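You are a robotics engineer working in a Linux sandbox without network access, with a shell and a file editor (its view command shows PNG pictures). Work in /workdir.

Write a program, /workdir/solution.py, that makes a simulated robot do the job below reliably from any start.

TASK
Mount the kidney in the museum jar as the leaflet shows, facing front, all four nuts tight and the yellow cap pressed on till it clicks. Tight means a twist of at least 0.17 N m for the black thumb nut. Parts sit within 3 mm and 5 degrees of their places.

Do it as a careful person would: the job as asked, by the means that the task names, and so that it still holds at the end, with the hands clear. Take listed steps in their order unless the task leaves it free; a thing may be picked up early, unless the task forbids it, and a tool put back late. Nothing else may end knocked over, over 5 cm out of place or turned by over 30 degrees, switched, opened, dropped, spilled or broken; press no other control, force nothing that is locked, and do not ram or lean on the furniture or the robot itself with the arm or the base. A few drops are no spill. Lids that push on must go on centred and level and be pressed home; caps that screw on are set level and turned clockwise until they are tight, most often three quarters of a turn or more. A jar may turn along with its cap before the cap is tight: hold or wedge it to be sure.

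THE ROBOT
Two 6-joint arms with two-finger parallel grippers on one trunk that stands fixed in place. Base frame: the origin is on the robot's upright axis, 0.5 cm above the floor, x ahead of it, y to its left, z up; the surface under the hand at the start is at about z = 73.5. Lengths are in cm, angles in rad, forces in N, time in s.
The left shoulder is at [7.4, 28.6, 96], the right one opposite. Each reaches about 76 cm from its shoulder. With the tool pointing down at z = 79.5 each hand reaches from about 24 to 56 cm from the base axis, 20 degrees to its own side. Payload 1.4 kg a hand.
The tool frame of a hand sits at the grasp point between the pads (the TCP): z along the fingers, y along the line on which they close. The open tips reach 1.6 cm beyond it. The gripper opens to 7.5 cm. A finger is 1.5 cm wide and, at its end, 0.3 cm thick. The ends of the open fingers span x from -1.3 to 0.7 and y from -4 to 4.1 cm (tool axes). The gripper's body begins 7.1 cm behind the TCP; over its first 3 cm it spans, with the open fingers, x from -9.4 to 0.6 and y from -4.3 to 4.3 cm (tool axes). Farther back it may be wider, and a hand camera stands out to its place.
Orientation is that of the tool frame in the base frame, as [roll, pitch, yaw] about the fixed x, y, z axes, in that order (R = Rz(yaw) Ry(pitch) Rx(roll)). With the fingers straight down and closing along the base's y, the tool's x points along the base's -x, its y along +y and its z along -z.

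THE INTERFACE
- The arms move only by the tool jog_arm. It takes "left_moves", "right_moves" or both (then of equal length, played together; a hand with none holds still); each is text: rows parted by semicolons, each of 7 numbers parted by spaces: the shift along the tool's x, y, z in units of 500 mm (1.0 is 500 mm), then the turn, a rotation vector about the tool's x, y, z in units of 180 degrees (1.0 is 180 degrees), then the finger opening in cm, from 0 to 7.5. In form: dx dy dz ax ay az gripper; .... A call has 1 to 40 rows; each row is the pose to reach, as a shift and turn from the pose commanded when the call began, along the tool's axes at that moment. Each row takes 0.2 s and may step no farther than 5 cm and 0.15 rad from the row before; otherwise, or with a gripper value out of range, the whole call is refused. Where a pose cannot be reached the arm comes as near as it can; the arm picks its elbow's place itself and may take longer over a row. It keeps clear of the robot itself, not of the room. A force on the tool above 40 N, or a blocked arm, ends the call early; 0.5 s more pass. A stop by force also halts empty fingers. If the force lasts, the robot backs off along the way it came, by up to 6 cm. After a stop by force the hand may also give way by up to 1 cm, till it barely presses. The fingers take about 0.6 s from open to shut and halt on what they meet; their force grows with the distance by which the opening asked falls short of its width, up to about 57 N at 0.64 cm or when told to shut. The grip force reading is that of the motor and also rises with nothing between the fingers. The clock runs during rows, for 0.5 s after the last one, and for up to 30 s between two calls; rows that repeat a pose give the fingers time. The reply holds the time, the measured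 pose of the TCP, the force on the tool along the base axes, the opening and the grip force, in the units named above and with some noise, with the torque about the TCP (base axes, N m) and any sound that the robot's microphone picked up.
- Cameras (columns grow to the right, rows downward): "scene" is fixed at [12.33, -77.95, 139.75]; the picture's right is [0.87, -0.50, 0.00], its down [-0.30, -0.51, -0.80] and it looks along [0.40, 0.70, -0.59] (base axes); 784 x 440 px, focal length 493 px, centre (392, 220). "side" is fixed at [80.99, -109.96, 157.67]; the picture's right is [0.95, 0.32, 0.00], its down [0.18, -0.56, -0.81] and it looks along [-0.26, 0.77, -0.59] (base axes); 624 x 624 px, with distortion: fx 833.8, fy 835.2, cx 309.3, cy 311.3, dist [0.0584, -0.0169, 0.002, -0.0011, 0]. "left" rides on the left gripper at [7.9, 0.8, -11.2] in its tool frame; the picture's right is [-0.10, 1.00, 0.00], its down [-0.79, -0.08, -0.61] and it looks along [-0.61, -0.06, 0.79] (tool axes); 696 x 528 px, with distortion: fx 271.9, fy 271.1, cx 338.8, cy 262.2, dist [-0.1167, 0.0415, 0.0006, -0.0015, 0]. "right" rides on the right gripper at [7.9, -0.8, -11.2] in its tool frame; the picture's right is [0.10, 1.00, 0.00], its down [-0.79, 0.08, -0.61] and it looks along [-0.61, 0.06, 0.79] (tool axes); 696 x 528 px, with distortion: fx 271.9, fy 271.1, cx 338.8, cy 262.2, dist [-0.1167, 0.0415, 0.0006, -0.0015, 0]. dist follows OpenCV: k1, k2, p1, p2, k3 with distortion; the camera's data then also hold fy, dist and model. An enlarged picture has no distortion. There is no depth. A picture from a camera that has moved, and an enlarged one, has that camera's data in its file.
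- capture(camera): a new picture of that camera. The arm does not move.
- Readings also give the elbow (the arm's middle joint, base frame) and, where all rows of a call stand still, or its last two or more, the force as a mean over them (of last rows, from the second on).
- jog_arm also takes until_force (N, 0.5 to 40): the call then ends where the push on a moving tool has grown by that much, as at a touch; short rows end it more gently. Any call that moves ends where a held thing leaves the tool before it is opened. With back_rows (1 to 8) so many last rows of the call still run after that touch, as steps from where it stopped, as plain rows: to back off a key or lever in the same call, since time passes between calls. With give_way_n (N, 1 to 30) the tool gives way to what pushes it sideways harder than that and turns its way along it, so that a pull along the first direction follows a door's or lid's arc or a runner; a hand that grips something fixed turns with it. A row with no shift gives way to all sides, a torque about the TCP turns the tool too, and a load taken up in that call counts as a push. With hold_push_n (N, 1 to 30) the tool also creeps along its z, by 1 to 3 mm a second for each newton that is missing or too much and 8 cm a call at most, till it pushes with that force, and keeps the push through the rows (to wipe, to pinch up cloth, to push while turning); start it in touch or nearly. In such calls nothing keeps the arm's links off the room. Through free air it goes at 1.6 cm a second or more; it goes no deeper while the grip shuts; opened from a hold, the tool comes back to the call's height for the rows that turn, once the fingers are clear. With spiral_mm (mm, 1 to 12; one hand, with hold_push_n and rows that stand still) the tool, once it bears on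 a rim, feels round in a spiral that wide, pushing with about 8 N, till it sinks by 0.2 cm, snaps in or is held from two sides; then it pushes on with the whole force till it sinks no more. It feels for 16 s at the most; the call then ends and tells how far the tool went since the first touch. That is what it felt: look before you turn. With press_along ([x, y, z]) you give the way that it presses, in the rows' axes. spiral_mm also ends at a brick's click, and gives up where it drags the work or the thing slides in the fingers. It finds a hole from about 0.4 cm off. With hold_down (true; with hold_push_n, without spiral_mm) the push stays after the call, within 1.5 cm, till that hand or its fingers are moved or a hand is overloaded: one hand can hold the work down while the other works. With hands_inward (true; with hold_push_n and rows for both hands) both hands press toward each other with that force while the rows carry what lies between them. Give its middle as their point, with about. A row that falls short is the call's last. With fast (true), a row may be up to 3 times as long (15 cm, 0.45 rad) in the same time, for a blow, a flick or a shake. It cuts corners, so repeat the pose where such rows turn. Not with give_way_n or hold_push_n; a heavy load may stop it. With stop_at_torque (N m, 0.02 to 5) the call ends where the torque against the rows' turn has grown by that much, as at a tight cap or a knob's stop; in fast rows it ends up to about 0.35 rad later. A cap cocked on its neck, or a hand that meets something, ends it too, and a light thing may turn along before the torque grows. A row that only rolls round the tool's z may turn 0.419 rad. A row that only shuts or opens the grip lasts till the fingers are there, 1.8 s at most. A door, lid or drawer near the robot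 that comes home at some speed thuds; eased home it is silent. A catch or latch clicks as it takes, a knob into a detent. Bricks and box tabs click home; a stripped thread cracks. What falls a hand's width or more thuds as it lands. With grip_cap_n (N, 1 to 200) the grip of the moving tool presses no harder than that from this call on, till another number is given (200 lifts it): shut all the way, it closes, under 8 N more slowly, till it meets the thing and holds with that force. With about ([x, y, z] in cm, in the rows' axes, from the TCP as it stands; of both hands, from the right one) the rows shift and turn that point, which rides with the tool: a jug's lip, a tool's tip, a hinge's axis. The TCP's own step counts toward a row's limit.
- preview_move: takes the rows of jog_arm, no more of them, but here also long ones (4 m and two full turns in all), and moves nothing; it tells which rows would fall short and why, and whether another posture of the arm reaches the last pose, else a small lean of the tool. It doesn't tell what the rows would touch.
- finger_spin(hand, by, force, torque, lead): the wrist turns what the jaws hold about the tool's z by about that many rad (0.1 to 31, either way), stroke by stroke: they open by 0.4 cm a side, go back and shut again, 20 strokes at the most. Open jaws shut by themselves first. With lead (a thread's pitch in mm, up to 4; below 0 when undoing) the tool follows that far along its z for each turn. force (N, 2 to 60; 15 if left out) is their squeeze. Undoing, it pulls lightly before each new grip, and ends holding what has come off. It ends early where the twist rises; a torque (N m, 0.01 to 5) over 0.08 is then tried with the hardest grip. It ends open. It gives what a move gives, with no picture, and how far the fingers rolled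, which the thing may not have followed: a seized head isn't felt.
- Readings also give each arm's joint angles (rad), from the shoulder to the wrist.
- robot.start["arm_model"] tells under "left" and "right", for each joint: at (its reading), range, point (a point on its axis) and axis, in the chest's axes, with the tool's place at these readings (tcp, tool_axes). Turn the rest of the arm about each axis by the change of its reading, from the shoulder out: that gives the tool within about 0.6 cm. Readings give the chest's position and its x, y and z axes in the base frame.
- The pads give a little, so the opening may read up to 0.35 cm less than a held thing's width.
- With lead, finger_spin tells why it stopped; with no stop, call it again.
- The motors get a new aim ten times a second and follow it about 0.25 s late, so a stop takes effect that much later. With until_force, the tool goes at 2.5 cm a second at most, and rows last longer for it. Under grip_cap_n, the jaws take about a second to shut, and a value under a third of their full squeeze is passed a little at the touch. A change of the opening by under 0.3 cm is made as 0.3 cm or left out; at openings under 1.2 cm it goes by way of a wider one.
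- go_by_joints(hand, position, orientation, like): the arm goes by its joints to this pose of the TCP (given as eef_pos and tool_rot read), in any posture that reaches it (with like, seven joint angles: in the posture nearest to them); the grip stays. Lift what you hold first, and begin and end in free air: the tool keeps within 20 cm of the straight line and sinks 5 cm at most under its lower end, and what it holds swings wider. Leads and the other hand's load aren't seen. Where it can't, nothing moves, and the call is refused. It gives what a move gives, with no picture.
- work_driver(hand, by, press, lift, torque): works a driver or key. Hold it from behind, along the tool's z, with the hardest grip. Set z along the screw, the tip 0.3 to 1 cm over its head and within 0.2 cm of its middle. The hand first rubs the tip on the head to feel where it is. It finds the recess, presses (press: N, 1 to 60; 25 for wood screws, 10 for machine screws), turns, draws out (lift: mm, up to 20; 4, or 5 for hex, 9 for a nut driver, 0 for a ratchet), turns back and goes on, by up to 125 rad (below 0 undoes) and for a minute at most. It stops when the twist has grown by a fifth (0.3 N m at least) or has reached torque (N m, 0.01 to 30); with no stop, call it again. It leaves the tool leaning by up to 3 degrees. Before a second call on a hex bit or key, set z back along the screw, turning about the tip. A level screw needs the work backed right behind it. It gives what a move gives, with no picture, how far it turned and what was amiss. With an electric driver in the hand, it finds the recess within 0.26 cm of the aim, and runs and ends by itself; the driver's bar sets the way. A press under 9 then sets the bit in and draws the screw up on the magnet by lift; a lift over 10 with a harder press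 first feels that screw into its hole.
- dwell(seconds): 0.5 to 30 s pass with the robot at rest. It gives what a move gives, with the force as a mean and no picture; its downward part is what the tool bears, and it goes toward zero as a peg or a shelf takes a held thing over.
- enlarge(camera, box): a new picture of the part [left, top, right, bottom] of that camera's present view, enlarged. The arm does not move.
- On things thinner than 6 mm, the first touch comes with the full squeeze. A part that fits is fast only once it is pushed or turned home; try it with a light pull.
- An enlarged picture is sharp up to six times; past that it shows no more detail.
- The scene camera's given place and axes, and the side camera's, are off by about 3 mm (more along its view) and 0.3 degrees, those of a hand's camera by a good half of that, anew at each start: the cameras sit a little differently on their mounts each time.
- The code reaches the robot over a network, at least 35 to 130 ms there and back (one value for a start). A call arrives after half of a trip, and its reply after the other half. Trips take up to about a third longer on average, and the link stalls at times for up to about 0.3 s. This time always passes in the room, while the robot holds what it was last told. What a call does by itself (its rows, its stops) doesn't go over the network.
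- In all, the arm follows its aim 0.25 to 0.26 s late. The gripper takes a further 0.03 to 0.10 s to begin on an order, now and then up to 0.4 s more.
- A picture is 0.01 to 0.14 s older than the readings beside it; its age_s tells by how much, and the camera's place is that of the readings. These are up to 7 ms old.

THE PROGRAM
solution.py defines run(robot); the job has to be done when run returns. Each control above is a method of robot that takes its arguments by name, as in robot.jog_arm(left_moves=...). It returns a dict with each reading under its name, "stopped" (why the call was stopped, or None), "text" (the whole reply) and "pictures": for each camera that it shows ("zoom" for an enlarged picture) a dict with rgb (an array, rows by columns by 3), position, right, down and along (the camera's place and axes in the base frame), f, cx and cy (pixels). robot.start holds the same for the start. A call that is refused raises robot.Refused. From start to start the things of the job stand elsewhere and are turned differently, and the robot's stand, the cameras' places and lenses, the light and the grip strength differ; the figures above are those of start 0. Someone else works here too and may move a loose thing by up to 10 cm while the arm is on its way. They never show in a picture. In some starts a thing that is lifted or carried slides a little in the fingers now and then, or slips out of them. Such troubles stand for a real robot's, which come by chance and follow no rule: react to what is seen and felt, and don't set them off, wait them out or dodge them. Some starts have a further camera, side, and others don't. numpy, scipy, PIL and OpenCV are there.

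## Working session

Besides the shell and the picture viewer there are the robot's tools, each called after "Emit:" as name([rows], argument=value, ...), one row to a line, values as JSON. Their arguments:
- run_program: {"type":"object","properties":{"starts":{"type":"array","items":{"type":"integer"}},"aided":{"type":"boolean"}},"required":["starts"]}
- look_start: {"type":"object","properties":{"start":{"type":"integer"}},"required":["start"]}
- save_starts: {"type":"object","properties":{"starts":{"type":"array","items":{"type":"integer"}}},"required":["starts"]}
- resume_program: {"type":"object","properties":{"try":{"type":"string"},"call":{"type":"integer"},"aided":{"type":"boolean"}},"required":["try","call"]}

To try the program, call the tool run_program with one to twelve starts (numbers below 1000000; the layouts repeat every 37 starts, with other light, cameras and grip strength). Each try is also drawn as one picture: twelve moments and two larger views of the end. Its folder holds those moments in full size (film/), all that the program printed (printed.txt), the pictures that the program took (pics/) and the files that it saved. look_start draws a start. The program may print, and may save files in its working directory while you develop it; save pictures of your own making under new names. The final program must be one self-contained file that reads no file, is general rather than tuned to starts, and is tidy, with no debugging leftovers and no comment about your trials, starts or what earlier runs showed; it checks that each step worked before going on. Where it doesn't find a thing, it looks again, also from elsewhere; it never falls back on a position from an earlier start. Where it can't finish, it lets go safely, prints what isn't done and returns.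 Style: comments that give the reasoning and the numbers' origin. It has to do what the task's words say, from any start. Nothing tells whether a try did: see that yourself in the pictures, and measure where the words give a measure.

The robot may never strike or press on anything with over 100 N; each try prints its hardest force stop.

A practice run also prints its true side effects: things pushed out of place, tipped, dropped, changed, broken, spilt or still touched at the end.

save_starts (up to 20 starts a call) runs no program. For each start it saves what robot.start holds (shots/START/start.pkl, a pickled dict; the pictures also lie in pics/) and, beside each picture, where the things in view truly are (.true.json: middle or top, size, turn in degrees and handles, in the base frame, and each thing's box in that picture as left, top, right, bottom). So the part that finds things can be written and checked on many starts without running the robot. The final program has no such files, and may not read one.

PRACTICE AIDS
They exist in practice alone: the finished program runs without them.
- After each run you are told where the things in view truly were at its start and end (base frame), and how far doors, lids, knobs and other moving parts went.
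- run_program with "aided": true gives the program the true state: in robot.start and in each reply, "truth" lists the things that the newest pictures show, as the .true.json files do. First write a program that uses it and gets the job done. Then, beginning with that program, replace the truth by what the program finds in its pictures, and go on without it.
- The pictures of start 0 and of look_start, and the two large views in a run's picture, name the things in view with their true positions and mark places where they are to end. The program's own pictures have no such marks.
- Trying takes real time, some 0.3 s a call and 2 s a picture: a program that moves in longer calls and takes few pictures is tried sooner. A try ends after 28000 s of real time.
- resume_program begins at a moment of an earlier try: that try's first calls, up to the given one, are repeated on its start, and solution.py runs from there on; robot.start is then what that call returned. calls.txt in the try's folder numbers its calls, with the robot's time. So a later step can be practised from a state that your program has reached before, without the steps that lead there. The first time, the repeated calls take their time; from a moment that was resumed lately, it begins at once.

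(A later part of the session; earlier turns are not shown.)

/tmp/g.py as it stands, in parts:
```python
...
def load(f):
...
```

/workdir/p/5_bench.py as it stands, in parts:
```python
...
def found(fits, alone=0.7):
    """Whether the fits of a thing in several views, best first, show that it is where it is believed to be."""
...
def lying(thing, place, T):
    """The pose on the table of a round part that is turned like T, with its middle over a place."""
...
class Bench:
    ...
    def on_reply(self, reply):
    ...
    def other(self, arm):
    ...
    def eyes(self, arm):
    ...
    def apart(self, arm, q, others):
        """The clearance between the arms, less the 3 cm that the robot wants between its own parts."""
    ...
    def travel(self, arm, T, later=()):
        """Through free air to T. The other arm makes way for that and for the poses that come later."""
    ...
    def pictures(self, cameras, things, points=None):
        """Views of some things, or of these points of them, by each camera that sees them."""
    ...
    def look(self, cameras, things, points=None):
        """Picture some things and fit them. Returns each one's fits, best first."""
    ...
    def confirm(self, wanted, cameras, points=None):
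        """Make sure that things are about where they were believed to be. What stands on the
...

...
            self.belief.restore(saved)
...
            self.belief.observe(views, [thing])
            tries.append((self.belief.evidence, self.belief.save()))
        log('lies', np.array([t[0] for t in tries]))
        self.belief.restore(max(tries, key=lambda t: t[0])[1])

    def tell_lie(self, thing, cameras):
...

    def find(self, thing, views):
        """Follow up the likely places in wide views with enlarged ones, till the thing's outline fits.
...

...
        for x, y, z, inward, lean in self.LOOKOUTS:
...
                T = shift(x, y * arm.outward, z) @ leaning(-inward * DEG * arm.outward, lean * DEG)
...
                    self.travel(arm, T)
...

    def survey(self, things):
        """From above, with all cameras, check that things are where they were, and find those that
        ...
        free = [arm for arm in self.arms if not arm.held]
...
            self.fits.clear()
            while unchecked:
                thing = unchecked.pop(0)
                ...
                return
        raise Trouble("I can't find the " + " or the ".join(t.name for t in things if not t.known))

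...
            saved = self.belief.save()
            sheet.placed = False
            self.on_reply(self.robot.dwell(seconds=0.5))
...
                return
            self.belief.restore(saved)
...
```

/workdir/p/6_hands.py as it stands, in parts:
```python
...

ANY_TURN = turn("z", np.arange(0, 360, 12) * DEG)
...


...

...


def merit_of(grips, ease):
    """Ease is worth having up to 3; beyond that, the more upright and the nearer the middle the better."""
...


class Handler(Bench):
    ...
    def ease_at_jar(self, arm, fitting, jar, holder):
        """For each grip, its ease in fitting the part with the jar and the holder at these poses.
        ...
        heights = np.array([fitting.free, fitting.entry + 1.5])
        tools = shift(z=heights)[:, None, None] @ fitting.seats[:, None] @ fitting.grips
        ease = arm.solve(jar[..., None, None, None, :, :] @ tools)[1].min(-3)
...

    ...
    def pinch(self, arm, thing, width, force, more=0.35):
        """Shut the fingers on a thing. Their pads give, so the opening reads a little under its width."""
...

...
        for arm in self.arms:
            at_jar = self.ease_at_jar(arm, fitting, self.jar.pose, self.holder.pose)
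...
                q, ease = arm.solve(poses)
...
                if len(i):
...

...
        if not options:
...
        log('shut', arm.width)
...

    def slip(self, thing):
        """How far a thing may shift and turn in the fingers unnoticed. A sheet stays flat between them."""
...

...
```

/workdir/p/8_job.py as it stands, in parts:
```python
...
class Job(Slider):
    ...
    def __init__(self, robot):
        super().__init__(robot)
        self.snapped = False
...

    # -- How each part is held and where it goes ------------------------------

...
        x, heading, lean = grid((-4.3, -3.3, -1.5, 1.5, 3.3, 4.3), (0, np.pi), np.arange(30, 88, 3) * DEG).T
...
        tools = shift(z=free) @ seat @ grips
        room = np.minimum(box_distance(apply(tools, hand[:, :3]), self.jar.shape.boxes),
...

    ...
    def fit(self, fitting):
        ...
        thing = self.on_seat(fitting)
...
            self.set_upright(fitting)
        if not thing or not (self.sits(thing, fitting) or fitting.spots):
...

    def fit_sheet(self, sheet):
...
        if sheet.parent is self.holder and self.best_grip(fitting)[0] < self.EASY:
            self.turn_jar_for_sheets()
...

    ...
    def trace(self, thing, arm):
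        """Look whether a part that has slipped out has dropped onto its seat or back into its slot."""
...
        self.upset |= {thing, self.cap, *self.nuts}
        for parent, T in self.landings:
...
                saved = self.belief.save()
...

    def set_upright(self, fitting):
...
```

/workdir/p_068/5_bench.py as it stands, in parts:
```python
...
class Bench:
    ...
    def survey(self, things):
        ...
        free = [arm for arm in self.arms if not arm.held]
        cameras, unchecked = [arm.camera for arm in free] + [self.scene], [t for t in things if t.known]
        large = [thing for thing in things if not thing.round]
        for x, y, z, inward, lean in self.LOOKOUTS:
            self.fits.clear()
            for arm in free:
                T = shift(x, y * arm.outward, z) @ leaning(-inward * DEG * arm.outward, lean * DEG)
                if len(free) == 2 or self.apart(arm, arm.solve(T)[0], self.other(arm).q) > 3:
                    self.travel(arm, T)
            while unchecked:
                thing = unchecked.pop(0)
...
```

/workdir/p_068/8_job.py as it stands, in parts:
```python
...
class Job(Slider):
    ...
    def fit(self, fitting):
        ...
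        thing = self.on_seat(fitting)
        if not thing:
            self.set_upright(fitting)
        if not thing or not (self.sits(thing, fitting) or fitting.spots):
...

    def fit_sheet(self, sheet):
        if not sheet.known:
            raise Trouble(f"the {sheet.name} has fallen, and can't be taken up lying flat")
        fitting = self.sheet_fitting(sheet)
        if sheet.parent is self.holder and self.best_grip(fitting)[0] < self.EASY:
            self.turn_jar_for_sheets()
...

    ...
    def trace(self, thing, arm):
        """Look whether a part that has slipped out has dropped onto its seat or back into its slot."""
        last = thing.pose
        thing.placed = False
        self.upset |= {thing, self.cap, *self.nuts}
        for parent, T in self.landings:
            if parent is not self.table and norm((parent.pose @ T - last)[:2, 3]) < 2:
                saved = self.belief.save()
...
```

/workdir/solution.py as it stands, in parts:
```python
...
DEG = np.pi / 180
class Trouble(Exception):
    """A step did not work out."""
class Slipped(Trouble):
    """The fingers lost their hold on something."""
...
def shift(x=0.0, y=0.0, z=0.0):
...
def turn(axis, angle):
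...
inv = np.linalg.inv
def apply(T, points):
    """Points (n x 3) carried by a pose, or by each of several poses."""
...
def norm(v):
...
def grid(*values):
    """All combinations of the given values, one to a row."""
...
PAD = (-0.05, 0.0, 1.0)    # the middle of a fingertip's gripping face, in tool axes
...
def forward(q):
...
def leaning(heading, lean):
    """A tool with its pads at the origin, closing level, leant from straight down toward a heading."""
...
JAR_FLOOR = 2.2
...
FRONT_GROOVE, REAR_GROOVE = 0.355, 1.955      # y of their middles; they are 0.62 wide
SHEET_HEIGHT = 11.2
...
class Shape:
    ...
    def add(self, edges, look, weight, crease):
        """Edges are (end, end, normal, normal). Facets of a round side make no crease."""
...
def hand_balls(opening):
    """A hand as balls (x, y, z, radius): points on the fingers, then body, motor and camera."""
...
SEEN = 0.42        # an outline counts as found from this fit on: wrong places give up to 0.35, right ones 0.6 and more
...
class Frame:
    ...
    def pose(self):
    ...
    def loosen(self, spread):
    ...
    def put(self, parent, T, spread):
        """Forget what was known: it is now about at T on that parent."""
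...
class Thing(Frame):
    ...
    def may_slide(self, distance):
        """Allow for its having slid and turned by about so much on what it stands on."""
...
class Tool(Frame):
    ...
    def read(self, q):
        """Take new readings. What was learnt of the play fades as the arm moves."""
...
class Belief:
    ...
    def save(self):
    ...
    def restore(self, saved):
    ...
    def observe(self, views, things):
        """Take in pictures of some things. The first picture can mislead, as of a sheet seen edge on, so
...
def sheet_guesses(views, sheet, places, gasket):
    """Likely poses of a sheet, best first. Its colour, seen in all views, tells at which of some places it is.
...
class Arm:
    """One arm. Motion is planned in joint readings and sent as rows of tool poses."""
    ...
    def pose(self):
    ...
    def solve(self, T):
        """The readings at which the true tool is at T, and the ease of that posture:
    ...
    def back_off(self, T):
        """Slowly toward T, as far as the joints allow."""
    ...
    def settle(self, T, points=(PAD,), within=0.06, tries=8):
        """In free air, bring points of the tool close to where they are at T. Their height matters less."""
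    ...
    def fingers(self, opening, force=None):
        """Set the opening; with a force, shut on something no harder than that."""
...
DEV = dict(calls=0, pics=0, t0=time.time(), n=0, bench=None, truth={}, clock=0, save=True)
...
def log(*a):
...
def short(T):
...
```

```bash
cd /workdir && grep -c "def find_sheet" p/5_bench.py; python - <<'E'
import sys; sys.path.insert(0,'src')
from ed import *
between('5_bench.py','    def tell_lie(','    def find(self','''    def try_poses(self, thing, views, poses, spread, slid):
        """Of some rough poses of a thing on the table, take the one that explains the most edges."""
        saved, tries = self.belief.save(), []
        for T in poses:
            self.belief.restore(saved)
            thing.put(self.table, T, spread)
            thing.may_slide(slid)
            self.belief.observe(views, [thing])
            tries.append((self.belief.evidence, self.belief.save()))
        log('lies', np.array([t[0] for t in tries]))
        self.belief.restore(max(tries, key=lambda t: t[0])[1])

    def tell_lie(self, thing, cameras):
        """A round part may have landed upright, upside down or on its side."""
        poses = [lying(thing, thing.value[:2, 3], turn("z", yaw) @ turn("y", tilt))
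                 for yaw, tilt in [(0, 0), (0, np.pi), *grid(np.arange(8) * np.pi / 4, [np.pi / 2])]]
        self.try_poses(thing, self.pictures(cameras, [thing]), poses, np.zeros(6), 0.6)

''')
sub('5_bench.py','''    def survey(self, things):''','''    def lookouts(self, arms):
        """Bring these arms to one lookout after the other, and yield the cameras to look with."""
        for x, y, z, inward, lean in self.LOOKOUTS:
            for arm in arms:
                T = shift(x, y * arm.outward, z) @ leaning(-inward * DEG * arm.outward, lean * DEG)
                if len(arms) == 2 or self.apart(arm, arm.solve(T)[0], self.other(arm).q) > 3:
                    self.travel(arm, T)
            yield [arm.camera for arm in arms] + [self.scene]

    def survey(self, things):''')
sub('5_bench.py','''        cameras, unchecked = [arm.camera for arm in free] + [self.scene], [t for t in things if t.known]
        large = [thing for thing in things if not thing.round]
        for x, y, z, inward, lean in self.LOOKOUTS:
            self.fits.clear()
            for arm in free:
                T = shift(x, y * arm.outward, z) @ leaning(-inward * DEG * arm.outward, lean * DEG)
                if len(free) == 2 or self.apart(arm, arm.solve(T)[0], self.other(arm).q) > 3:
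                    self.travel(arm, T)
''','''        unchecked, large = [thing for thing in things if thing.known], [thing for thing in things if not thing.round]
        for cameras in self.lookouts(free):
            self.fits.clear()
''')
sub('5_bench.py','''for t in things if not t.known))
''','''for t in things if not t.known))

    def find_sheet(self, sheet, fell_at):
        """Find a sheet that has fallen. It bounces and topples by two of its lengths at most."""
        places = grid(np.arange(-22, 23), np.arange(-22, 23), np.arange(0.5, 16)) + [*fell_at, self.table.pose[2, 3]]
        spread = np.repeat([0.25, 0.05], 3)
        for cameras in self.lookouts(self.arms):
            saved = self.belief.save()
            sheet.placed = False
            self.on_reply(self.robot.dwell(seconds=0.5))
            views = [camera.look(places[places[:, 2] < places[0, 2] + 6]) for camera in cameras]
            poses = inv(self.table.pose) @ sheet_guesses(views, sheet, places, self.gasket)[:4]
            sheet.put(self.table, poses[0], 4 * spread)
            self.try_poses(sheet, self.pictures(cameras, [sheet]), poses, spread, 0)
            sheet.loosen(spread / 3)
            fits = self.look(cameras, [sheet])[sheet]
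            if found(fits) and sum(fit > SEEN for fit in fits) > 1:
                return
            self.belief.restore(saved)
        raise Trouble(f"I can't find the {sheet.name}")
''')
sub('6_hands.py','''    def slip(self, thing):''','''    def edge_grips(self, fitting):
        """The best ways to take a fallen sheet so that it can be fitted, each as (merit, arm, flip, grip,
        slant). The plate is alike every way up. To clear the table, the hand may come aslant to the sheet."""
        sheet, opening = fitting.things[0], fitting.width + 1.5
        pitch, roll = grid(np.arange(-36, 37, 12) * DEG, np.arange(-15, 16, 15) * DEG).T
        slants = shift(*PAD) @ turn("x", pitch) @ turn("z", roll) @ inv(shift(*PAD))
        for arm in self.arms:
            at_jar = self.ease_at_jar(arm, fitting, self.jar.pose, self.holder.pose)
            for flip in SHEET_FLIPS[:4 if sheet is self.plate else 1]:
                poses = edging(sheet.pose @ flip, fitting.grips[:, None], slants, np.reshape([0, 1.7, 0], (3, 1, 1)))
                poses[2] = shift(z=2 * self.RISE) @ poses[2]
                q, ease = arm.solve(poses)
                ease = np.minimum(ease.min(0), at_jar[:, None])
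                i, j = np.nonzero(ease > 0.3)
                if len(i):
                    room = self.room(arm, q[:2, i, j], opening, [sheet, self.other(arm)]).min(0)
                    merit = np.minimum(ease[i, j], 4 * room).clip(None, 1.5) - 1.5 * np.hypot(pitch, roll)[j]
                    k = np.where(room > 0, merit, -np.inf).argmax()
                    if room[k] > 0:
                        yield merit[k] - 0.15 * fitting.free, arm, flip, fitting.grips[i[k]], slants[j[k]]

    def raise_sheet(self, fittings):
        """Take up a fallen sheet by an edge that stands free, in the best grip of some fittings. It is held
        lightly till it has swung square to the fingers, lest it be levered against the table."""
        sheet, width, force = fittings[0].things[0], fittings[0].width, fittings[0].force
        options = [option for fitting in fittings for option in self.edge_grips(fitting)]
        if not options:
            raise Trouble(f"the {sheet.name} has fallen so that the fingers can't get at it")
        _, arm, flip, grip, slant = max(options, key=lambda option: option[0])
        log('raise', _, arm.side, short(flip), short(grip), short(slant))
        sheet.put(self.table, sheet.value @ flip, self.slip(sheet))
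        arm.fingers(width + 1.5)
        self.travel(arm, shift(z=2) @ edging(sheet.pose, grip, slant, 1.7), [sheet.pose @ grip @ slant])
        for back in 1.7, 1.0, 0:
            self.confirm([sheet], self.eyes(arm))
            arm.settle(edging(sheet.pose, grip, slant, back), within=0.1)
        self.pinch(arm, sheet, width, 15, more=1.0)
        log('shut', arm.width)
        sheet.put(arm.tool, inv(grip), 3 * self.slip(sheet))
        arm.held, self.landings = sheet, [(self.table, inv(self.table.pose) @ sheet.pose)]
        arm.back_off(shift(z=2 * self.RISE) @ arm.pose)
        self.pinch(arm, sheet, width, force)
        log('shut', arm.width)
        self.confirm([sheet], self.eyes(arm))
        log('in hand', short(inv(sheet.value)))

    def slip(self, thing):''')
sub('6_hands.py','''def merit_of(grips, ease):''','''def edging(T, grip, slant, back):
    """The tool on its way to a grip on a sheet at T: so far back along the fingers, and out over the top edge."""
    return T @ shift(z=back) @ grip @ slant @ shift(z=-back)


def merit_of(grips, ease):''')
sub('6_hands.py','''ANY_TURN = turn("z", np.arange(0, 360, 12) * DEG)
''','''ANY_TURN = turn("z", np.arange(0, 360, 12) * DEG)
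SHEET_FLIPS = [np.eye(4), turn("z", np.pi)] + [shift(z=SHEET_HEIGHT) @ turn(axis, np.pi) for axis in "xy"]
''')
between('8_job.py','    def sheet_fitting(','        tools = shift','''    def sheet_fitting(self, sheet, lower=0.0):
        """By the top edge or so much lower, where the hand keeps clear of the kidney and of the jar's studs. There
        is no room to open the fingers inside the jar, so the sheet slides the last bit down its groove alone."""
        x, heading, lean = grid((-4.3, -3.3, -1.5, 1.5, 3.3, 4.3), (0, np.pi), np.arange(30, 88, 3) * DEG).T
        grips, hand = shift(x, 0, SHEET_HEIGHT - 0.45 - lower) @ leaning(heading, lean), hand_balls(1.1)
        seat, free = shift(0, REAR_GROOVE if sheet is self.plate else FRONT_GROOVE, JAR_FLOOR), 2.0 + lower
''')
sub('8_job.py','''        if not sheet.known:
            raise Trouble(f"the {sheet.name} has fallen, and can't be taken up lying flat")
        fitting = self.sheet_fitting(sheet)
''','''        if not sheet.known or sheet.parent is self.table:
            self.find_sheet(sheet, self.fell_at)
            self.raise_sheet([self.sheet_fitting(sheet, lower) for lower in (0, 1.5, 3)])
        held_at = apply(inv(sheet.value), [PAD])[0, 2] if isinstance(sheet.parent, Tool) else SHEET_HEIGHT
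        fitting = self.sheet_fitting(sheet, max(SHEET_HEIGHT - 0.45 - held_at, 0))
''')
sub('8_job.py','''        self.snapped = False

''','''        self.snapped = False
        self.fell_at = None        # where a part last left the fingers

''')
sub('8_job.py','''        last = thing.pose
        thing.placed = False
''','''        self.fell_at, thing.placed = thing.pose[:2, 3], False
''')
sub('8_job.py','norm((parent.pose @ T - last)[:2, 3]) < 2','norm((parent.pose @ T)[:2, 3] - self.fell_at) < 2')
sub('8_job.py','''        if not thing:
            self.set_upright(fitting)''','''        if not thing and fitting.things[0].round:
            self.set_upright(fitting)''')
E
cat > t10.py <<'E'
import warnings; warnings.simplefilter('ignore')
_follow = Arm.follow
RNG = np.random.default_rng(int(time.time() * 1000) % 100000)
DROPPED = {'blue plate' if RNG.random() < MOUNT_SHARE else 'kidney mount'}
def follow(s, corners, pace=4.0):
    if s.held and pace == 2.5 and s.held.name not in DROPPED and s.held.name != 'gasket':
        DROPPED.add(s.held.name)
        c = np.vstack([s.q, np.atleast_2d(corners)])
        fine = np.vstack([np.linspace(a, b, 40) for a, b in zip(c, c[1:])]); P = forward(fine)[:, :3, 3]
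        along = np.r_[0, np.cumsum(norm(np.diff(P, axis=0)))]; d = RNG.uniform(2, 9)
        _follow(s, fine[along < d][::3], pace)
        print('drop', s.held.name)
        s.fingers(s.width + 1.2); s.fingers(0, 20); checkpoint(DEV['bench'], 'drop')
        raise Slipped('test drop')
    return _follow(s, corners, pace)
Arm.follow = follow
_raise = Job.raise_sheet
def raise_sheet(s, f):
    checkpoint(s, 'raise%d' % DEV['calls']); return _raise(s, f)
Job.raise_sheet = raise_sheet
def run(robot):
    part(robot, 0, 5)
E
sed -i '1i MOUNT_SHARE = 0.7' t10.py; ./mk t10.py; python -c "import ast;ast.parse(open('solution.py').read())"
cat > /tmp/b.py <<'E'
exec(open('/tmp/g.py').read())
for k in 0,1:
 for s in range(1,24,2):
  f='/tmp/lie_%d_%d.pkl'%(s,k)
  if not os.path.exists(f) or s==3 or (s,k)==(9,0): continue
  b,_,_=load(f); sheet=(b.plate,b.mount)[k]
  if k: b.plate.placed=False
  t0=time.time()
  o=[x for l in (0,1.5,3) for x in b.edge_grips(b.sheet_fitting(sheet,l))]
  print(s,k,'%.1fs'%(time.time()-t0),len(o),end=' ')
  if o: m,arm,flip,grip,sl=max(o,key=lambda x:x[0]); print('%.2f'%m,arm.side,short(grip),short(sl)[-16:],end='')
  print()
print(resource.getrusage(resource.RUSAGE_SELF).ru_maxrss//1024)
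E
python /tmp/b.py
```

```text
0
1 0 1.2s 0 
5 0 2.1s 3 1.20 left (-4.01 0.00 11.46 | 180.0 42.0 180.0) 0 | 0.0 0.0 0.0)
7 0 1.7s 1 -1.06 left (-5.30 0.00 7.86 | 180.0 81.0 180.0)  | 12.0 0.0 0.0)
11 0 2.6s 0 
13 0 2.4s 2 0.93 left (-5.30 0.00 10.80 | 180.0 84.0 180.0) 0 | 0.0 0.0 0.0)
15 0 0.9s 2 -0.46 left (-5.30 0.00 7.75 | 180.0 87.0 180.0)  -35.1 8.8 12.2)
17 0 2.5s 0 
19 0 1.4s 3 0.89 left (2.37 0.00 11.11 | 180.0 66.0 180.0)  | 12.0 0.0 0.0)
21 0 1.2s 5 1.20 left (3.35 0.00 11.06 | 180.0 69.0 180.0) 0 | 0.0 0.0 0.0)
23 0 1.0s 0 
1 1 0.7s 2 0.26 left (0.59 0.00 11.16 | 180.0 63.0 180.0)  | 36.0 0.0 0.0)
5 1 0.6s 0 
7 1 0.5s 0 
9 1 0.5s 2 -0.18 left (3.32 0.00 10.96 | 180.0 75.0 180.0)  35.1 8.8 -12.2)
11 1 0.8s 2 0.18 right (2.48 -0.00 10.96 | 180.0 75.0 -0.0)  -35.1 8.8 12.2)
15 1 0.9s 3 1.20 left (-5.25 0.00 11.06 | 180.0 69.0 180.0) 0 | 0.0 0.0 0.0)
17 1 1.0s 3 0.26 left (0.69 0.00 11.34 | 180.0 51.0 180.0)  | 36.0 0.0 0.0)
19 1 1.1s 3 0.39 left (2.37 0.00 11.11 | 180.0 66.0 180.0)  23.3 6.0 -13.8)
21 1 0.7s 1 -0.97 right (-3.33 -0.00 11.01 | 180.0 72.0 -0.0)  -35.1 8.8 12.2)
23 1 0.7s 6 1.20 left (-5.27 0.00 11.01 | 180.0 72.0 180.0) 0 | 0.0 0.0 0.0)
342
```

```bash
cd /workdir && ls && wc -l p/* && cat t10.py && cat mk fin
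```

```text
L
__pycache__
fin
m
mk
p
p_047
p_058
p_060
p_062
p_064
p_068
pics
pl
runs
shots
solution.py
solution_065.py
src
start0
t1.py
t10.py
t2.py
t3.py
t4.py
t5.py
t6.py
t7.py
t8.py
t9.py
v
   167 p/1_base.py
   255 p/2_shapes.py
   549 p/3_vision.py
   207 p/4_arms.py
   376 p/5_bench.py
   355 p/6_hands.py
   189 p/7_slide.py
   389 p/8_job.py
   145 p/9_dev.py
  2632 total
MOUNT_SHARE = 0.7
import warnings; warnings.simplefilter('ignore')
_follow = Arm.follow
RNG = np.random.default_rng(int(time.time() * 1000) % 100000)
DROPPED = {'blue plate' if RNG.random() < MOUNT_SHARE else 'kidney mount'}
def follow(s, corners, pace=4.0):
    if s.held and pace == 2.5 and s.held.name not in DROPPED and s.held.name != 'gasket':
        DROPPED.add(s.held.name)
        c = np.vstack([s.q, np.atleast_2d(corners)])
        fine = np.vstack([np.linspace(a, b, 40) for a, b in zip(c, c[1:])]); P = forward(fine)[:, :3, 3]
        along = np.r_[0, np.cumsum(norm(np.diff(P, axis=0)))]; d = RNG.uniform(2, 9)
        _follow(s, fine[along < d][::3], pace)
        print('drop', s.held.name)
        s.fingers(s.width + 1.2); s.fingers(0, 20); checkpoint(DEV['bench'], 'drop')
        raise Slipped('test drop')
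    return _follow(s, corners, pace)
Arm.follow = follow
_raise = Job.raise_sheet
def raise_sheet(s, f):
    checkpoint(s, 'raise%d' % DEV['calls']); return _raise(s, f)
Job.raise_sheet = raise_sheet
def run(robot):
    part(robot, 0, 5)
#!/bin/bash
cat /workdir/p/[1-9]*.py $1 > /workdir/solution.py
#!/bin/bash
cat p/[1-8]*.py | grep -v '^ *log(' > ${1:-solution.py}
```

```bash
cd /workdir && cat p/8_job.py p/9_dev.py
```

```text
# ---------------------------------------------------------------------------
# The job.
# ---------------------------------------------------------------------------

class Job(Slider):
    NUT_GRIP = 1.1         # the pads' height on a nut: the fingertips then clear the lid by 3 mm
    NUT_OPENING = 3.6
    # A nut is tight from 0.17 N m. Friction and noise add up to 0.08 to the reading; the jar turns along at 0.6.
    TIGHT, AMPLY_TIGHT = 0.27, 0.33

    def __init__(self, robot):
        super().__init__(robot)
        self.snapped = False
        self.fell_at = None        # where a part last left the fingers

    # -- How each part is held and where it goes ------------------------------

    def sheet_fitting(self, sheet, lower=0.0):
        """By the top edge or so much lower, where the hand keeps clear of the kidney and of the jar's studs. There
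        is no room to open the fingers inside the jar, so the sheet slides the last bit down its groove alone."""
        x, heading, lean = grid((-4.3, -3.3, -1.5, 1.5, 3.3, 4.3), (0, np.pi), np.arange(30, 88, 3) * DEG).T
        grips, hand = shift(x, 0, SHEET_HEIGHT - 0.45 - lower) @ leaning(heading, lean), hand_balls(1.1)
        seat, free = shift(0, REAR_GROOVE if sheet is self.plate else FRONT_GROOVE, JAR_FLOOR), 2.0 + lower
        tools = shift(z=free) @ seat @ grips
        room = np.minimum(box_distance(apply(tools, hand[:, :3]), self.jar.shape.boxes),
                          box_distance(apply(grips, hand[:, :3]), sheet.shape.boxes)) - hand[:, 3]
        room = np.c_[room, hand_shape(1.1).distance(apply(inv(tools), self.jar.shape.points)) + 0.1]
        return Fitting([sheet], grips[room.min(1) > 0.1], 0.45, 50, seat[None], grid(both(5.1), [0], [0]),
                       FLANGE_TOP - JAR_FLOOR, free, spots=((-2, 0, SHEET_HEIGHT), (2, 0, SHEET_HEIGHT)))

    def gasket_fitting(self):
        """Across the middle of a long side. On its rest the fingertips can reach past it."""
        y, heading, lean = grid(both(4.05), [0, np.pi], np.arange(15, 56, 2.5) * DEG).T
        under = (self.gasket.pose @ shift(0, y) - self.table.pose)[:, 2, 3]
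        z = np.clip(PAD_HEIGHT - under, GASKET_THICKNESS, PAD_HEIGHT - 0.08)
        return Fitting([self.gasket], shift(0, y, z) @ leaning(heading, lean), 2.5, 15,
                       shift(z=FLANGE_TOP) @ turn("z", [0, np.pi]), np.c_[STUDS, np.zeros(4)], STUD_TOP - FLANGE_TOP,
                       0.3, spots=tuple(grid(both(4.3), both(4.05), [GASKET_THICKNESS])))

    def lid_fitting(self):
        """By the neck; where that is hard to get at, by its top and with the very fingertips."""
        z = FLANGE_TOP + GASKET_THICKNESS
        fitting = Fitting([self.lid], round_grips(1.9), 2.0, 45,
                          shift(z=z) @ turn("z", [0, np.pi]), np.c_[STUDS, np.zeros(4)], STUD_TOP - z, 0)
        return fitting if self.best_grip(fitting)[0] > self.EASY else replace(fitting, grips=round_grips(2.3, 0.3, 2))

    def nut_fitting(self, stud):
        loose = [nut for nut in self.nuts if nut.placed and nut.parent is not self.jar]
        return Fitting(loose, round_grips(1.0), NUT_WIDTH, 30, shift(*stud, LID_TOP) @ ANY_TURN, np.zeros((1, 3)),
                       STUD_TOP - LID_TOP, THREAD_START, THREAD_START)

    def cap_fitting(self):
        seat = shift(*self.lid.value[:2, 3], LID_TOP - LID_THICKNESS + NECK_TOP - CAP_DEPTH)
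        return Fitting([self.cap], round_grips(1.0), CAP_WIDTH, 15, seat @ ANY_TURN, np.zeros((1, 3)),
                       CAP_DEPTH, 0.3, CAP_SNAP)

    # -- Making the work reachable ---------------------------------------------

    def nearer_arm(self, thing):
        return min(self.arms, key=lambda arm: norm((arm.shoulder.pose - thing.pose)[:3, 3]))

    def turn_jar_for_sheets(self):
        """Turn the jar so that the sheets go in with ease. Those out of reach yet can be had in any grip,
        by turning the holder."""
        tasks = []
        for sheet in self.family(self.holder)[1:]:
            fitting = self.sheet_fitting(sheet)
            ease, arm, _, _ = self.best_grip(fitting)
            if ease > self.EASY:
                easy = self.ease_of_taking(arm, sheet, fitting) > self.EASY
                tasks.append((arm, replace(fitting, grips=fitting.grips[easy])))
            else:
                tasks.append((self.nearer_arm(sheet), fitting))

        def ease_at(poses):
            return np.min([self.ease_at_jar(*task, poses, self.holder.pose).max(-1) for task in tasks], 0)
        if ease_at(self.jar.pose) < self.EASY:
            self.bring_in_reach(self.jar, ease_at, 0, 40)

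    def turn_holder(self):
        """Turn the holder so that the nearer arm can take its sheets with grips that also do at the jar."""
        arm = self.nearer_arm(self.holder)
        fittings = [self.sheet_fitting(sheet) for sheet in self.family(self.holder)[1:]]

        def ease_of(fitting, poses):
            tools = shift(z=[[0], [self.RISE]]) @ fitting.things[0].value @ fitting.grips
            taking = arm.solve(poses[..., None, None, :, :] @ tools)[1].min(-2)
            return np.minimum(taking, self.ease_at_jar(arm, fitting, self.jar.pose, poses) + 0.5).max(-1)
        self.bring_in_reach(self.holder, lambda poses: np.min([ease_of(f, poses) for f in fittings], 0), 8, 84)

    def draw_lid(self, inward):
        """Where the lid's neck lies too far out, draw it 3 cm nearer. The fingertips would slide on its
        glass, so the hand is rolled a little and hooks the corner of one into the nearest hole."""
        holes = np.c_[STUDS, np.full(4, LID_THICKNESS)]
        opening, corner = 3.0, (0.45, -1.62, 1.6)
        grips = round_grips(0) @ shift(*PAD) @ turn("z", 12 * DEG) @ inv(shift(*corner))
        arm, tool = self.point_at(self.lid, holes[np.argmax(apply(self.lid.pose, holes) @ inward)], grips, opening, 4)
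        for way in np.arange(-0.3, 3.1, 0.3):
            arm.kick(shift(*way * inward) @ tool, np.clip(2 * way, 0, 2) * inward - [0, 0, 3])
            log('draw', way, (arm.pose - tool)[:3, 3], arm.force)
        self.lid.value = shift(*(arm.pose - tool)[:2, 3] / 2) @ self.lid.value
        self.lid.may_slide(1.2)
        self.withdraw(arm)
        self.confirm([self.lid], self.eyes(arm))

    # -- The steps. Each can be begun anew after a mishap. -----------------------

    def find_fingers(self):
        for arm in self.arms:
            arm.find_fingers()

    def find_all(self):
        """Find what stands on the table. Where someone else has moved a thing, that is its place from now on."""
        before = {thing: thing.pose for thing in self.homes if thing is not self.sliding}
        things = [self.gasket, self.holder, self.jar, self.lid]
        # A fallen lid may cover the small parts, so they aren't checked again before it is on.
        things += [thing for thing in (self.cap, *self.nuts) if not thing.placed or self.lid.parent is self.jar]
        self.survey([thing for thing in things if thing.parent is self.table or not thing.placed])
        for thing in self.holder, self.jar:
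            if thing not in self.homes or thing in before and norm((thing.pose - before[thing])[:2, 3]) > 2.5:
                self.homes[thing] = thing.pose
        self.sliding = None

    def on_seat(self, fitting):
        """The part that is on that seat or over it, if any."""
        name, place = (fitting.things + self.nuts)[0].name, fitting.seats[0][:2, 3]
        return next((t for t in self.family(self.jar) if t.name == name and norm(t.value[:2, 3] - place) < 1.5), None)

    def sits(self, thing, fitting):
        """Grooves, studs and neck guide a part that is down to well within 3 mm; one that has missed them
        or is cocked stands high."""
        step = min((gap(seat, thing.value) for seat in fitting.seats), key=lambda step: abs(step[5]))
        return norm(step[:2]) < 0.5 and step[2] < fitting.rest + 0.15 and (thing.round or norm(step[3:]) < 4 * DEG)

    def fit(self, fitting):
        """Bring a part to its seat, unless one is there already, and check that it sits. One that
        doesn't is pushed down lightly, or taken and put on anew where it has no spot for that."""
        thing = self.on_seat(fitting)
        if not thing and fitting.things[0].round:
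            self.set_upright(fitting)
        if not thing or not (self.sits(thing, fitting) or fitting.spots):
            arm = next((arm for arm in self.arms if arm.held), None)
            arm = arm or self.fetch(replace(fitting, things=[thing]) if thing else fitting)
            thing = arm.held
            self.place(arm, fitting)
        elif not self.sits(thing, fitting):
            self.press(thing, fitting, max(fitting.spots, key=lambda spot: apply(thing.pose, [spot])[0, 2]), 4)
        if not self.sits(thing, fitting):
            raise Trouble(f"the {thing.name} doesn't sit right")
        return thing

    def fit_sheet(self, sheet):
        if not sheet.known or sheet.parent is self.table:
            self.find_sheet(sheet, self.fell_at)
            self.raise_sheet([self.sheet_fitting(sheet, lower) for lower in (0, 1.5, 3)])
        held_at = apply(inv(sheet.value), [PAD])[0, 2] if isinstance(sheet.parent, Tool) else SHEET_HEIGHT
        fitting = self.sheet_fitting(sheet, max(SHEET_HEIGHT - 0.45 - held_at, 0))
        if sheet.parent is self.holder and self.best_grip(fitting)[0] < self.EASY:
            self.turn_jar_for_sheets()
            if self.best_grip(fitting)[0] < self.EASY:
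                self.turn_holder()
        self.fit(fitting)
        sheet.tracked = False      # in its groove it can't move, and it shows badly through the glass

    def fit_gasket(self):
        self.lay_anew(self.gasket_fitting())
        self.fit(self.gasket_fitting())

    def fit_lid(self):
        arm, grips = self.nearer_arm(self.lid), self.lid_fitting().grips
        for _ in range(3):
            ease = self.comfort(arm, self.lid.pose @ grips, ignoring=self.things, spare=0.1)
            if self.lid.parent is self.table and ease.max() < 1.0:
                self.draw_lid(np.r_[unit((arm.shoulder.pose - self.lid.pose)[:2, 3]), 0])
        self.lay_anew(self.lid_fitting())
        self.fit(self.lid_fitting())

    def round_nut(self, nut, headings, lean):
        return shift(*nut.pose[:3, 3] + [0, 0, self.NUT_GRIP]) @ leaning(headings, lean)

    def plan_stroke(self, nut):
        """The wrists can't point straight down at the jar's top. A hand turns a nut by swinging round it,
        leaning; this finds the arm, lean and clockwise headings of the longest such stroke. It is made
        blind, so unless it gets very short it keeps 2 cm from the full reach, where the readings run off."""
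        headings = np.arange(168, -169, -8) * DEG
        raised = shift(z=LID_TOP + THREAD_START - nut.value[2, 3])
        options = []
        for arm in self.arms:
            for lean in np.arange(20, 57, 4) * DEG:
                poses = raised @ self.round_nut(nut, headings, lean)
                ease = self.comfort(arm, poses, self.NUT_OPENING, [nut], THREAD_START)
                reach = inverse(inv(arm.shoulder.pose) @ poses)[1]
                for spare, enough in (2, np.inf), (1.1, 7):
                    runs = np.split(headings, np.flatnonzero(np.r_[True, ((ease < 0.5) | (reach < spare))[1:]]))
                    stroke = max(runs, key=len)[1:]
                    options.append((min(len(stroke), enough) + spare - 4 * abs(lean - 35 * DEG), arm, lean, stroke))
        _, arm, lean, headings = max(options, key=lambda option: option[0])
        if len(headings) < 4:
            raise Trouble("neither hand can turn the nut")
        return arm, lean, headings

    def gap_under(self, nut, arm):
        """By sight, how far a nut still is from the lid."""
        around = apply(nut.pose, grid(both(3), both(3), (-1.5, 2)))
        self.confirm([nut], self.eyes(arm), around)
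        log('gap %.3f' % (nut.value[2, 3] - LID_TOP))
        return nut.value[2, 3] - LID_TOP

    def swing_back(self, arm, postures):
        """Open the fingers and go back to the first of a stroke's postures. The robot may stop once
        for a wrist that is still wound up, and once where a finger that touches the nut comes free."""
        for _ in range(3):
            with suppress(Trouble):
                arm.fingers(self.NUT_OPENING)
                return arm.follow(postures[norm(postures - arm.q).argmin()::-1], 7)
        raise Trouble("the fingers don't come free of the nut")

    def run_down(self, nut, arm, lean, headings):
        """Turn a nut down to the lid with a grip so light that the fingers slip when it gets there."""
        force, idle = 14, 0
        per_stroke = PITCH * np.ptp(headings) / (2 * np.pi)
        left = self.gap_under(nut, arm)
        while left > 0.015:
            count = int(np.clip(left / per_stroke, 1, 6))
            nut.value = shift(z=-min(left, count * per_stroke) / 2) @ nut.value
            nut.loosen([0.01, 0.01, count * per_stroke / 2, 0.01, 0.01, 0])
            for _ in range(count):
                poses = self.round_nut(nut, headings, lean)
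                postures = arm.solve(poses)[0]
                arm.settle(poses[0], within=0.15, tries=3)
                self.pinch(arm, nut, NUT_WIDTH, force)
                with suppress(Slipped):
                    arm.follow(postures, 7)
                self.swing_back(arm, postures)
            before, left = left, self.gap_under(nut, arm)
            if before - left < 0.4 * count * per_stroke:
                if left < 0.04:
                    return
                force, idle = force + 8, idle + 1
                if idle == 4:
                    raise Trouble("the nut doesn't go down its thread")

    def twist(self, arm, postures):
        """Turn a gripped nut in small steps, and return the most twist that lasted for three of them. It
        shows in the torque reading and, at 9 N m a rad, in how far the soft wrist stays behind its command."""
        twists, most = [0, 0], 0
        with suppress(Slipped):
            for posture in postures[1:]:
                aim = posture + arm.trim
                arm.play([(arm.told + aim) / 2] + [aim] * 4)
                twists.append(min(arm.torque[2], 9 * (jacobian(arm.q) @ (arm.q - posture))[5]))
                log('twist %.2f' % twists[-1], arm.torque[2], arm.width)
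                most = max(most, np.mean(twists[-3:]))
                if most > self.AMPLY_TIGHT:
                    break
        return most

    def tighten(self, nut, arm, lean, headings):
        """With the hardest grip, turn on till the nut is tight, by a full turn at most."""
        for _ in range(int(2 * np.pi / np.ptp(headings)) + 1):
            poses, before = self.round_nut(nut, headings, lean), self.jar.pose
            postures = arm.solve(poses)[0]
            arm.settle(poses[0], within=0.12)
            self.pinch(arm, nut, NUT_WIDTH, 200)
            twist = self.twist(arm, postures)
            self.swing_back(arm, postures)
            self.jar.may_slide(0.15)
            nut.loosen([0, 0, 0.02, 0, 0, 0])
            left = self.gap_under(nut, arm)
            if twist > self.TIGHT:
                if left > 0.06:
                    raise Trouble("the nut jams above the lid")
                return
            if abs(gap(before, self.jar.pose)[5]) > 5 * DEG:
                raise Trouble("the jar turns along with the nut")
        raise Trouble("the nut doesn't get tight")

    def fit_nut(self, stud):
        nut = self.fit(self.nut_fitting(stud))
        arm, lean, headings = self.plan_stroke(nut)
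        log('stroke', arm.side, lean / DEG, headings[[0, -1]] / DEG)
        poses = self.round_nut(nut, headings, lean)
        arm.fingers(self.NUT_OPENING)
        self.travel(arm, shift(z=2) @ poses[len(poses) // 2], poses)
        self.gap_under(nut, arm)
        poses = self.round_nut(nut, headings[len(headings) // 2::-1], lean)
        arm.settle(shift(z=1.3) @ poses[0], within=0.15)
        arm.glide(poses[0])
        arm.follow(arm.solve(poses)[0])
        self.run_down(nut, arm, lean, headings)
        self.tighten(nut, arm, lean, headings)
        self.withdraw(arm)

    def fit_cap(self):
        fitting = self.cap_fitting()
        self.fit(fitting)
        self.snapped = self.snapped or self.press(self.cap, fitting, (0, 0, CAP_HEIGHT), 36)      # it takes up to 25 N
        if not self.snapped and self.offset(self.cap, fitting.seats[0])[2] > 0.3 * CAP_SNAP:
            raise Trouble("the cap hasn't clicked home")

    def finish(self):
        for arm in self.arms:
            self.park(arm)

    def steps(self):
        yield "finding the fingertips", self.find_fingers
        yield "finding the parts", self.find_all
        yield "the blue plate in the rear groove", lambda: self.fit_sheet(self.plate)
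        yield "the kidney mount in the front groove", lambda: self.fit_sheet(self.mount)
        yield "putting the holder back", lambda: self.put_back(self.holder)
        yield "the gasket on the jar", self.fit_gasket
        yield "the lid on the gasket", self.fit_lid
        for number, stud in enumerate(STUDS, 1):
            yield f"nut {number} on and tight", lambda stud=stud: self.fit_nut(stud)
        yield "the cap pressed on", self.fit_cap
        yield "clearing the hands", self.finish

    # -- Mishaps -----------------------------------------------------------------

    def trace(self, thing, arm):
        """Look whether a part that has slipped out has dropped onto its seat or back into its slot."""
        self.fell_at, thing.placed = thing.pose[:2, 3], False
        self.upset |= {thing, self.cap, *self.nuts}
        for parent, T in self.landings:
            if parent is not self.table and norm((parent.pose @ T)[:2, 3] - self.fell_at) < 2:
                saved = self.belief.save()
                thing.put(parent, T, self.slip(thing))
                if found(self.look(self.eyes(arm), self.group(thing))[thing]):
                    return
                self.belief.restore(saved)

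    def set_upright(self, fitting):
        for arm in self.arms:
            if arm.held and self.landings[0][1][2, 2] < 0.99:      # a mishap came while it was being turned over
                self.set_down(arm)
        for thing in fitting.things:
            for _ in range(5):
                if thing.parent is self.table and thing.value[2, 2] < 0.9:
                    self.tip_up(thing, fitting)

    def recover(self):
        """Get the hands out from among the things, and find out anew where everything is."""
        self.on_reply(self.robot.dwell(seconds=1.5))
        self.upset.add(self.gasket)
        for arm in self.arms:
            thing = arm.held
            if thing and arm.width < 0.08:
                arm.held = None
                arm.fingers(4.5)
                self.trace(thing, arm)
            elif thing:
                thing.loosen(2 * self.slip(thing))
            elif arm.opening < arm.width - 0.1:
                arm.fingers(min(arm.width + 1.2, 7.5))
            for _ in range(4):
                if self.room(arm, arm.q, ignoring=[self.other(arm)]) < 1.5:
                    self.withdraw(arm)
        self.find_all()

    def attempt(self, step):
        """Do a step, beginning it anew after a mishap. Tells whether it got done."""
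        for tries in range(5):
            try:
                if tries:
                    self.recover()
                step()
                return True
            except (Trouble, self.robot.Refused) as trouble:
                print(f"Mishap: {trouble}")
        return False

    def give_up(self):
        for action in self.set_down, self.park:
            for arm in self.arms:
                try:
                    action(arm)
                except (Trouble, self.robot.Refused) as trouble:
                    print(f"Mishap: {trouble}")


def run(robot):
    job = Job(robot)
    steps = list(job.steps())
    for done, (_, step) in enumerate(steps):
        if not job.attempt(step):
            job.give_up()
            print("Not done: " + "; ".join(name for name, _ in steps[done:]))
            return
    print("The kidney is mounted and the jar is closed.")


# ===== development harness (not part of the final program) =====
import resource, time, pickle, sys, traceback, json
np.set_printoptions(precision=2, suppress=True, linewidth=200)
DEV = dict(calls=0, pics=0, t0=time.time(), n=0, bench=None, truth={}, clock=0, save=True)
LOGF = open('log.txt', 'a')


def log(*a):
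    print('[%d %.0fs]' % (DEV['calls'], time.time() - DEV['t0']), *a, file=LOGF, flush=True)


def short(T):
    e = Rotation.from_matrix(T[:3, :3]).as_euler('xyz') / DEG
    return '(%.2f %.2f %.2f | %.1f %.1f %.1f)' % (*T[:3, 3], *e)


class Spy:
    def __init__(s, robot, start=None):
        s.r = robot; s.start = start or robot.start; s.Refused = getattr(robot, 'Refused', None)

    def __getattr__(s, name):
        f = getattr(s.r, name)

        def g(**kw):
            DEV['calls'] += 1
            r = f(**kw)
            DEV['clock'] = r.get('clock', DEV['clock'])
            if 'left_width' in r: DEV['last'] = r
            if name in ('enlarge', 'capture'): DEV['pics'] += 1
            if r.get('truth'): DEV['truth'] = r['truth']
            extra = [l for l in r['text'].split('\n') if l and not l.startswith(('clock', 'left_', 'right_', 'chest', 'left joints allow', 'right joints allow'))]
            if r['stopped'] or (extra and name not in ('enlarge', 'capture')): log('  <', name, r['stopped'], extra)
            return r
        return g


_observe = Belief.observe


def observe(self, views, things):
    before = {t: t.value for t in things}; t0 = time.time()
    if isinstance(things[0], Tool):
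        fits = _observe(self, views, things); log('fingers', list(fits.values()), views[0].camera.value[:3, 3]); return fits
    if DEV['save']:
        pickle.dump((state(DEV['bench']), [pack(v) for v in views], [self.frames.index(t) for t in things]), open('s%03d.pkl' % (DEV['n'] + 1), 'wb'))
    fits = _observe(self, views, things)
    t1 = time.time() - t0; DEV['n'] += 1; per = []
    for v in views:
        im = v.rgb[:, :, ::-1].copy(); s = []
        for t in things:
            o = Outline(v, t)
            if len(o.points) >= 12:
                o.search(10); m = o.matches(); s.append('%.2f' % (m @ o.weight / o.weight.sum()))
                for p, k in zip(o.pixels, m): cv2.circle(im, tuple(int(x * 8) for x in p), 7, (0, 255, 0) if k > .4 else (255, 0, 255), -1, cv2.LINE_AA, 3)
            else: s.append('-')
        per.append(v.camera.name[0] + ':' + '/'.join(s))
        if DEV['save']: cv2.imwrite('o%03d_%s.jpg' % (DEV['n'], v.camera.name[0]), im, [cv2.IMWRITE_JPEG_QUALITY, 88])
    log('o%03d' % DEV['n'], '%.1fs' % t1, ' '.join(per), '; '.join('%s %s d%.2f' % (t.name[:6], short(t.value), norm(gap(before[t], t.value)[:3])) for t in things))
    return fits


Belief.observe = observe
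_trouble = Trouble.__init__


def trouble_init(s, *a):
    Exception.__init__(s, *a); log('TROUBLE', *a)


Trouble.__init__ = trouble_init


def pack(v):
    return dict(cam=v.camera.name, f=v.f, cx=v.centre[0] + .5, cy=v.centre[1] + .5, jpg=cv2.imencode('.jpg', v.rgb[:, :, ::-1], [cv2.IMWRITE_JPEG_QUALITY, 96, cv2.IMWRITE_JPEG_SAMPLING_FACTOR, cv2.IMWRITE_JPEG_SAMPLING_FACTOR_444])[1])


_bench = Bench.__init__


def bench_init(s, robot):
    _bench(s, robot if isinstance(robot, Spy) else Spy(robot)); DEV['bench'] = s; DEV['last'] = robot.start


Bench.__init__ = bench_init
_guesses = guesses


def guesses(views, kind, table, centre):
    DEV['g'] = DEV.get('g', 0) + 1; t0 = time.time()
    if DEV['save']: pickle.dump((state(DEV['bench']), [pack(v) for v in views], kind), open('g%02d_%s.pkl' % (DEV['g'], kind), 'wb'))
    r = _guesses(views, kind, table, centre)
    log('guess %.1fs' % (time.time() - t0), kind, ' '.join('%s(%.0f %.0f %.2f)' % (c.name[0], *p[:2], s) for c, p, y, s in r[:7]))
    return r


def checkpoint(b, name):
    pickle.dump(state(b), open('cp_%s.pkl' % name, 'wb')); log('CHECKPOINT', name)


def state(b):
    F = b.belief.frames; ix = lambda f: None if f is None else F.index(f)
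    st = dict(tracked=[t.tracked for t in b.things], calls=DEV['calls'], n=DEV['n'], cov=b.belief.covariance, frames=[(f.value, ix(f.parent), f.placed) for f in F],
              arms=[(a.told, a.trim, a.opening, ix(a.held), a.tool.slack) for a in b.arms],
              start={k: ({c: {**p, 'rgb': np.zeros(p['rgb'].shape[:2] + (0,))} for c, p in v.items()} if k == 'pictures' else v) for k, v in b.robot.start.items()},
              last={k: v for k, v in DEV['last'].items() if k != 'pictures'},
              homes={ix(t): T for t, T in getattr(b, 'homes', {}).items()})
    return st


def revive(robot, st):
    if isinstance(st, str): st = pickle.load(open(st, 'rb'))
    b = [c for c in (globals().get("Job"), globals().get("Handler"), Bench) if c][0](Spy(robot, st['start'])); F = b.belief.frames
    b.on_reply(st['last']); DEV['last'] = st['last']
    b.belief.covariance = st['cov']
    for f, (v, p, k) in zip(F, st['frames']): f.value, f.parent, f.placed = v, None if p is None else F[p], k
    for a, (told, trim, o, h, q) in zip(b.arms, st['arms']): a.told, a.trim, a.opening, a.held, a.tool.slack = told, trim, o, None if h is None else F[h], q if np.ndim(q) == 0 else 0
    b.homes = {F[i]: T for i, T in st['homes'].items()}
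    DEV['calls'], DEV['n'] = st['calls'], st['n']
    for t, k in zip(b.things, st.get('tracked', [])): t.tracked = k
    return b



_attempt = Job.attempt


def attempt(s, step):
    DEV['step'] = DEV.get('step', -1) + 1
    log('===== STEP', DEV['step'], list(s.steps())[DEV['step']][0], 'clock', DEV['clock'], 'MB', resource.getrusage(resource.RUSAGE_SELF).ru_maxrss // 1024)
    if DEV['step'] > 1: checkpoint(s, '%02d' % DEV['step'])
    return _attempt(s, step)


Job.attempt = attempt


def part(robot, first, last, cp=None):
    b = revive(robot, cp) if cp else Job(robot); DEV['step'] = first - 1
    for name, step in list(b.steps())[first:last + 1]:
        if not b.attempt(step): print('FAILED', name); break
    else: checkpoint(b, '%02d' % (last + 1))
    return b
```

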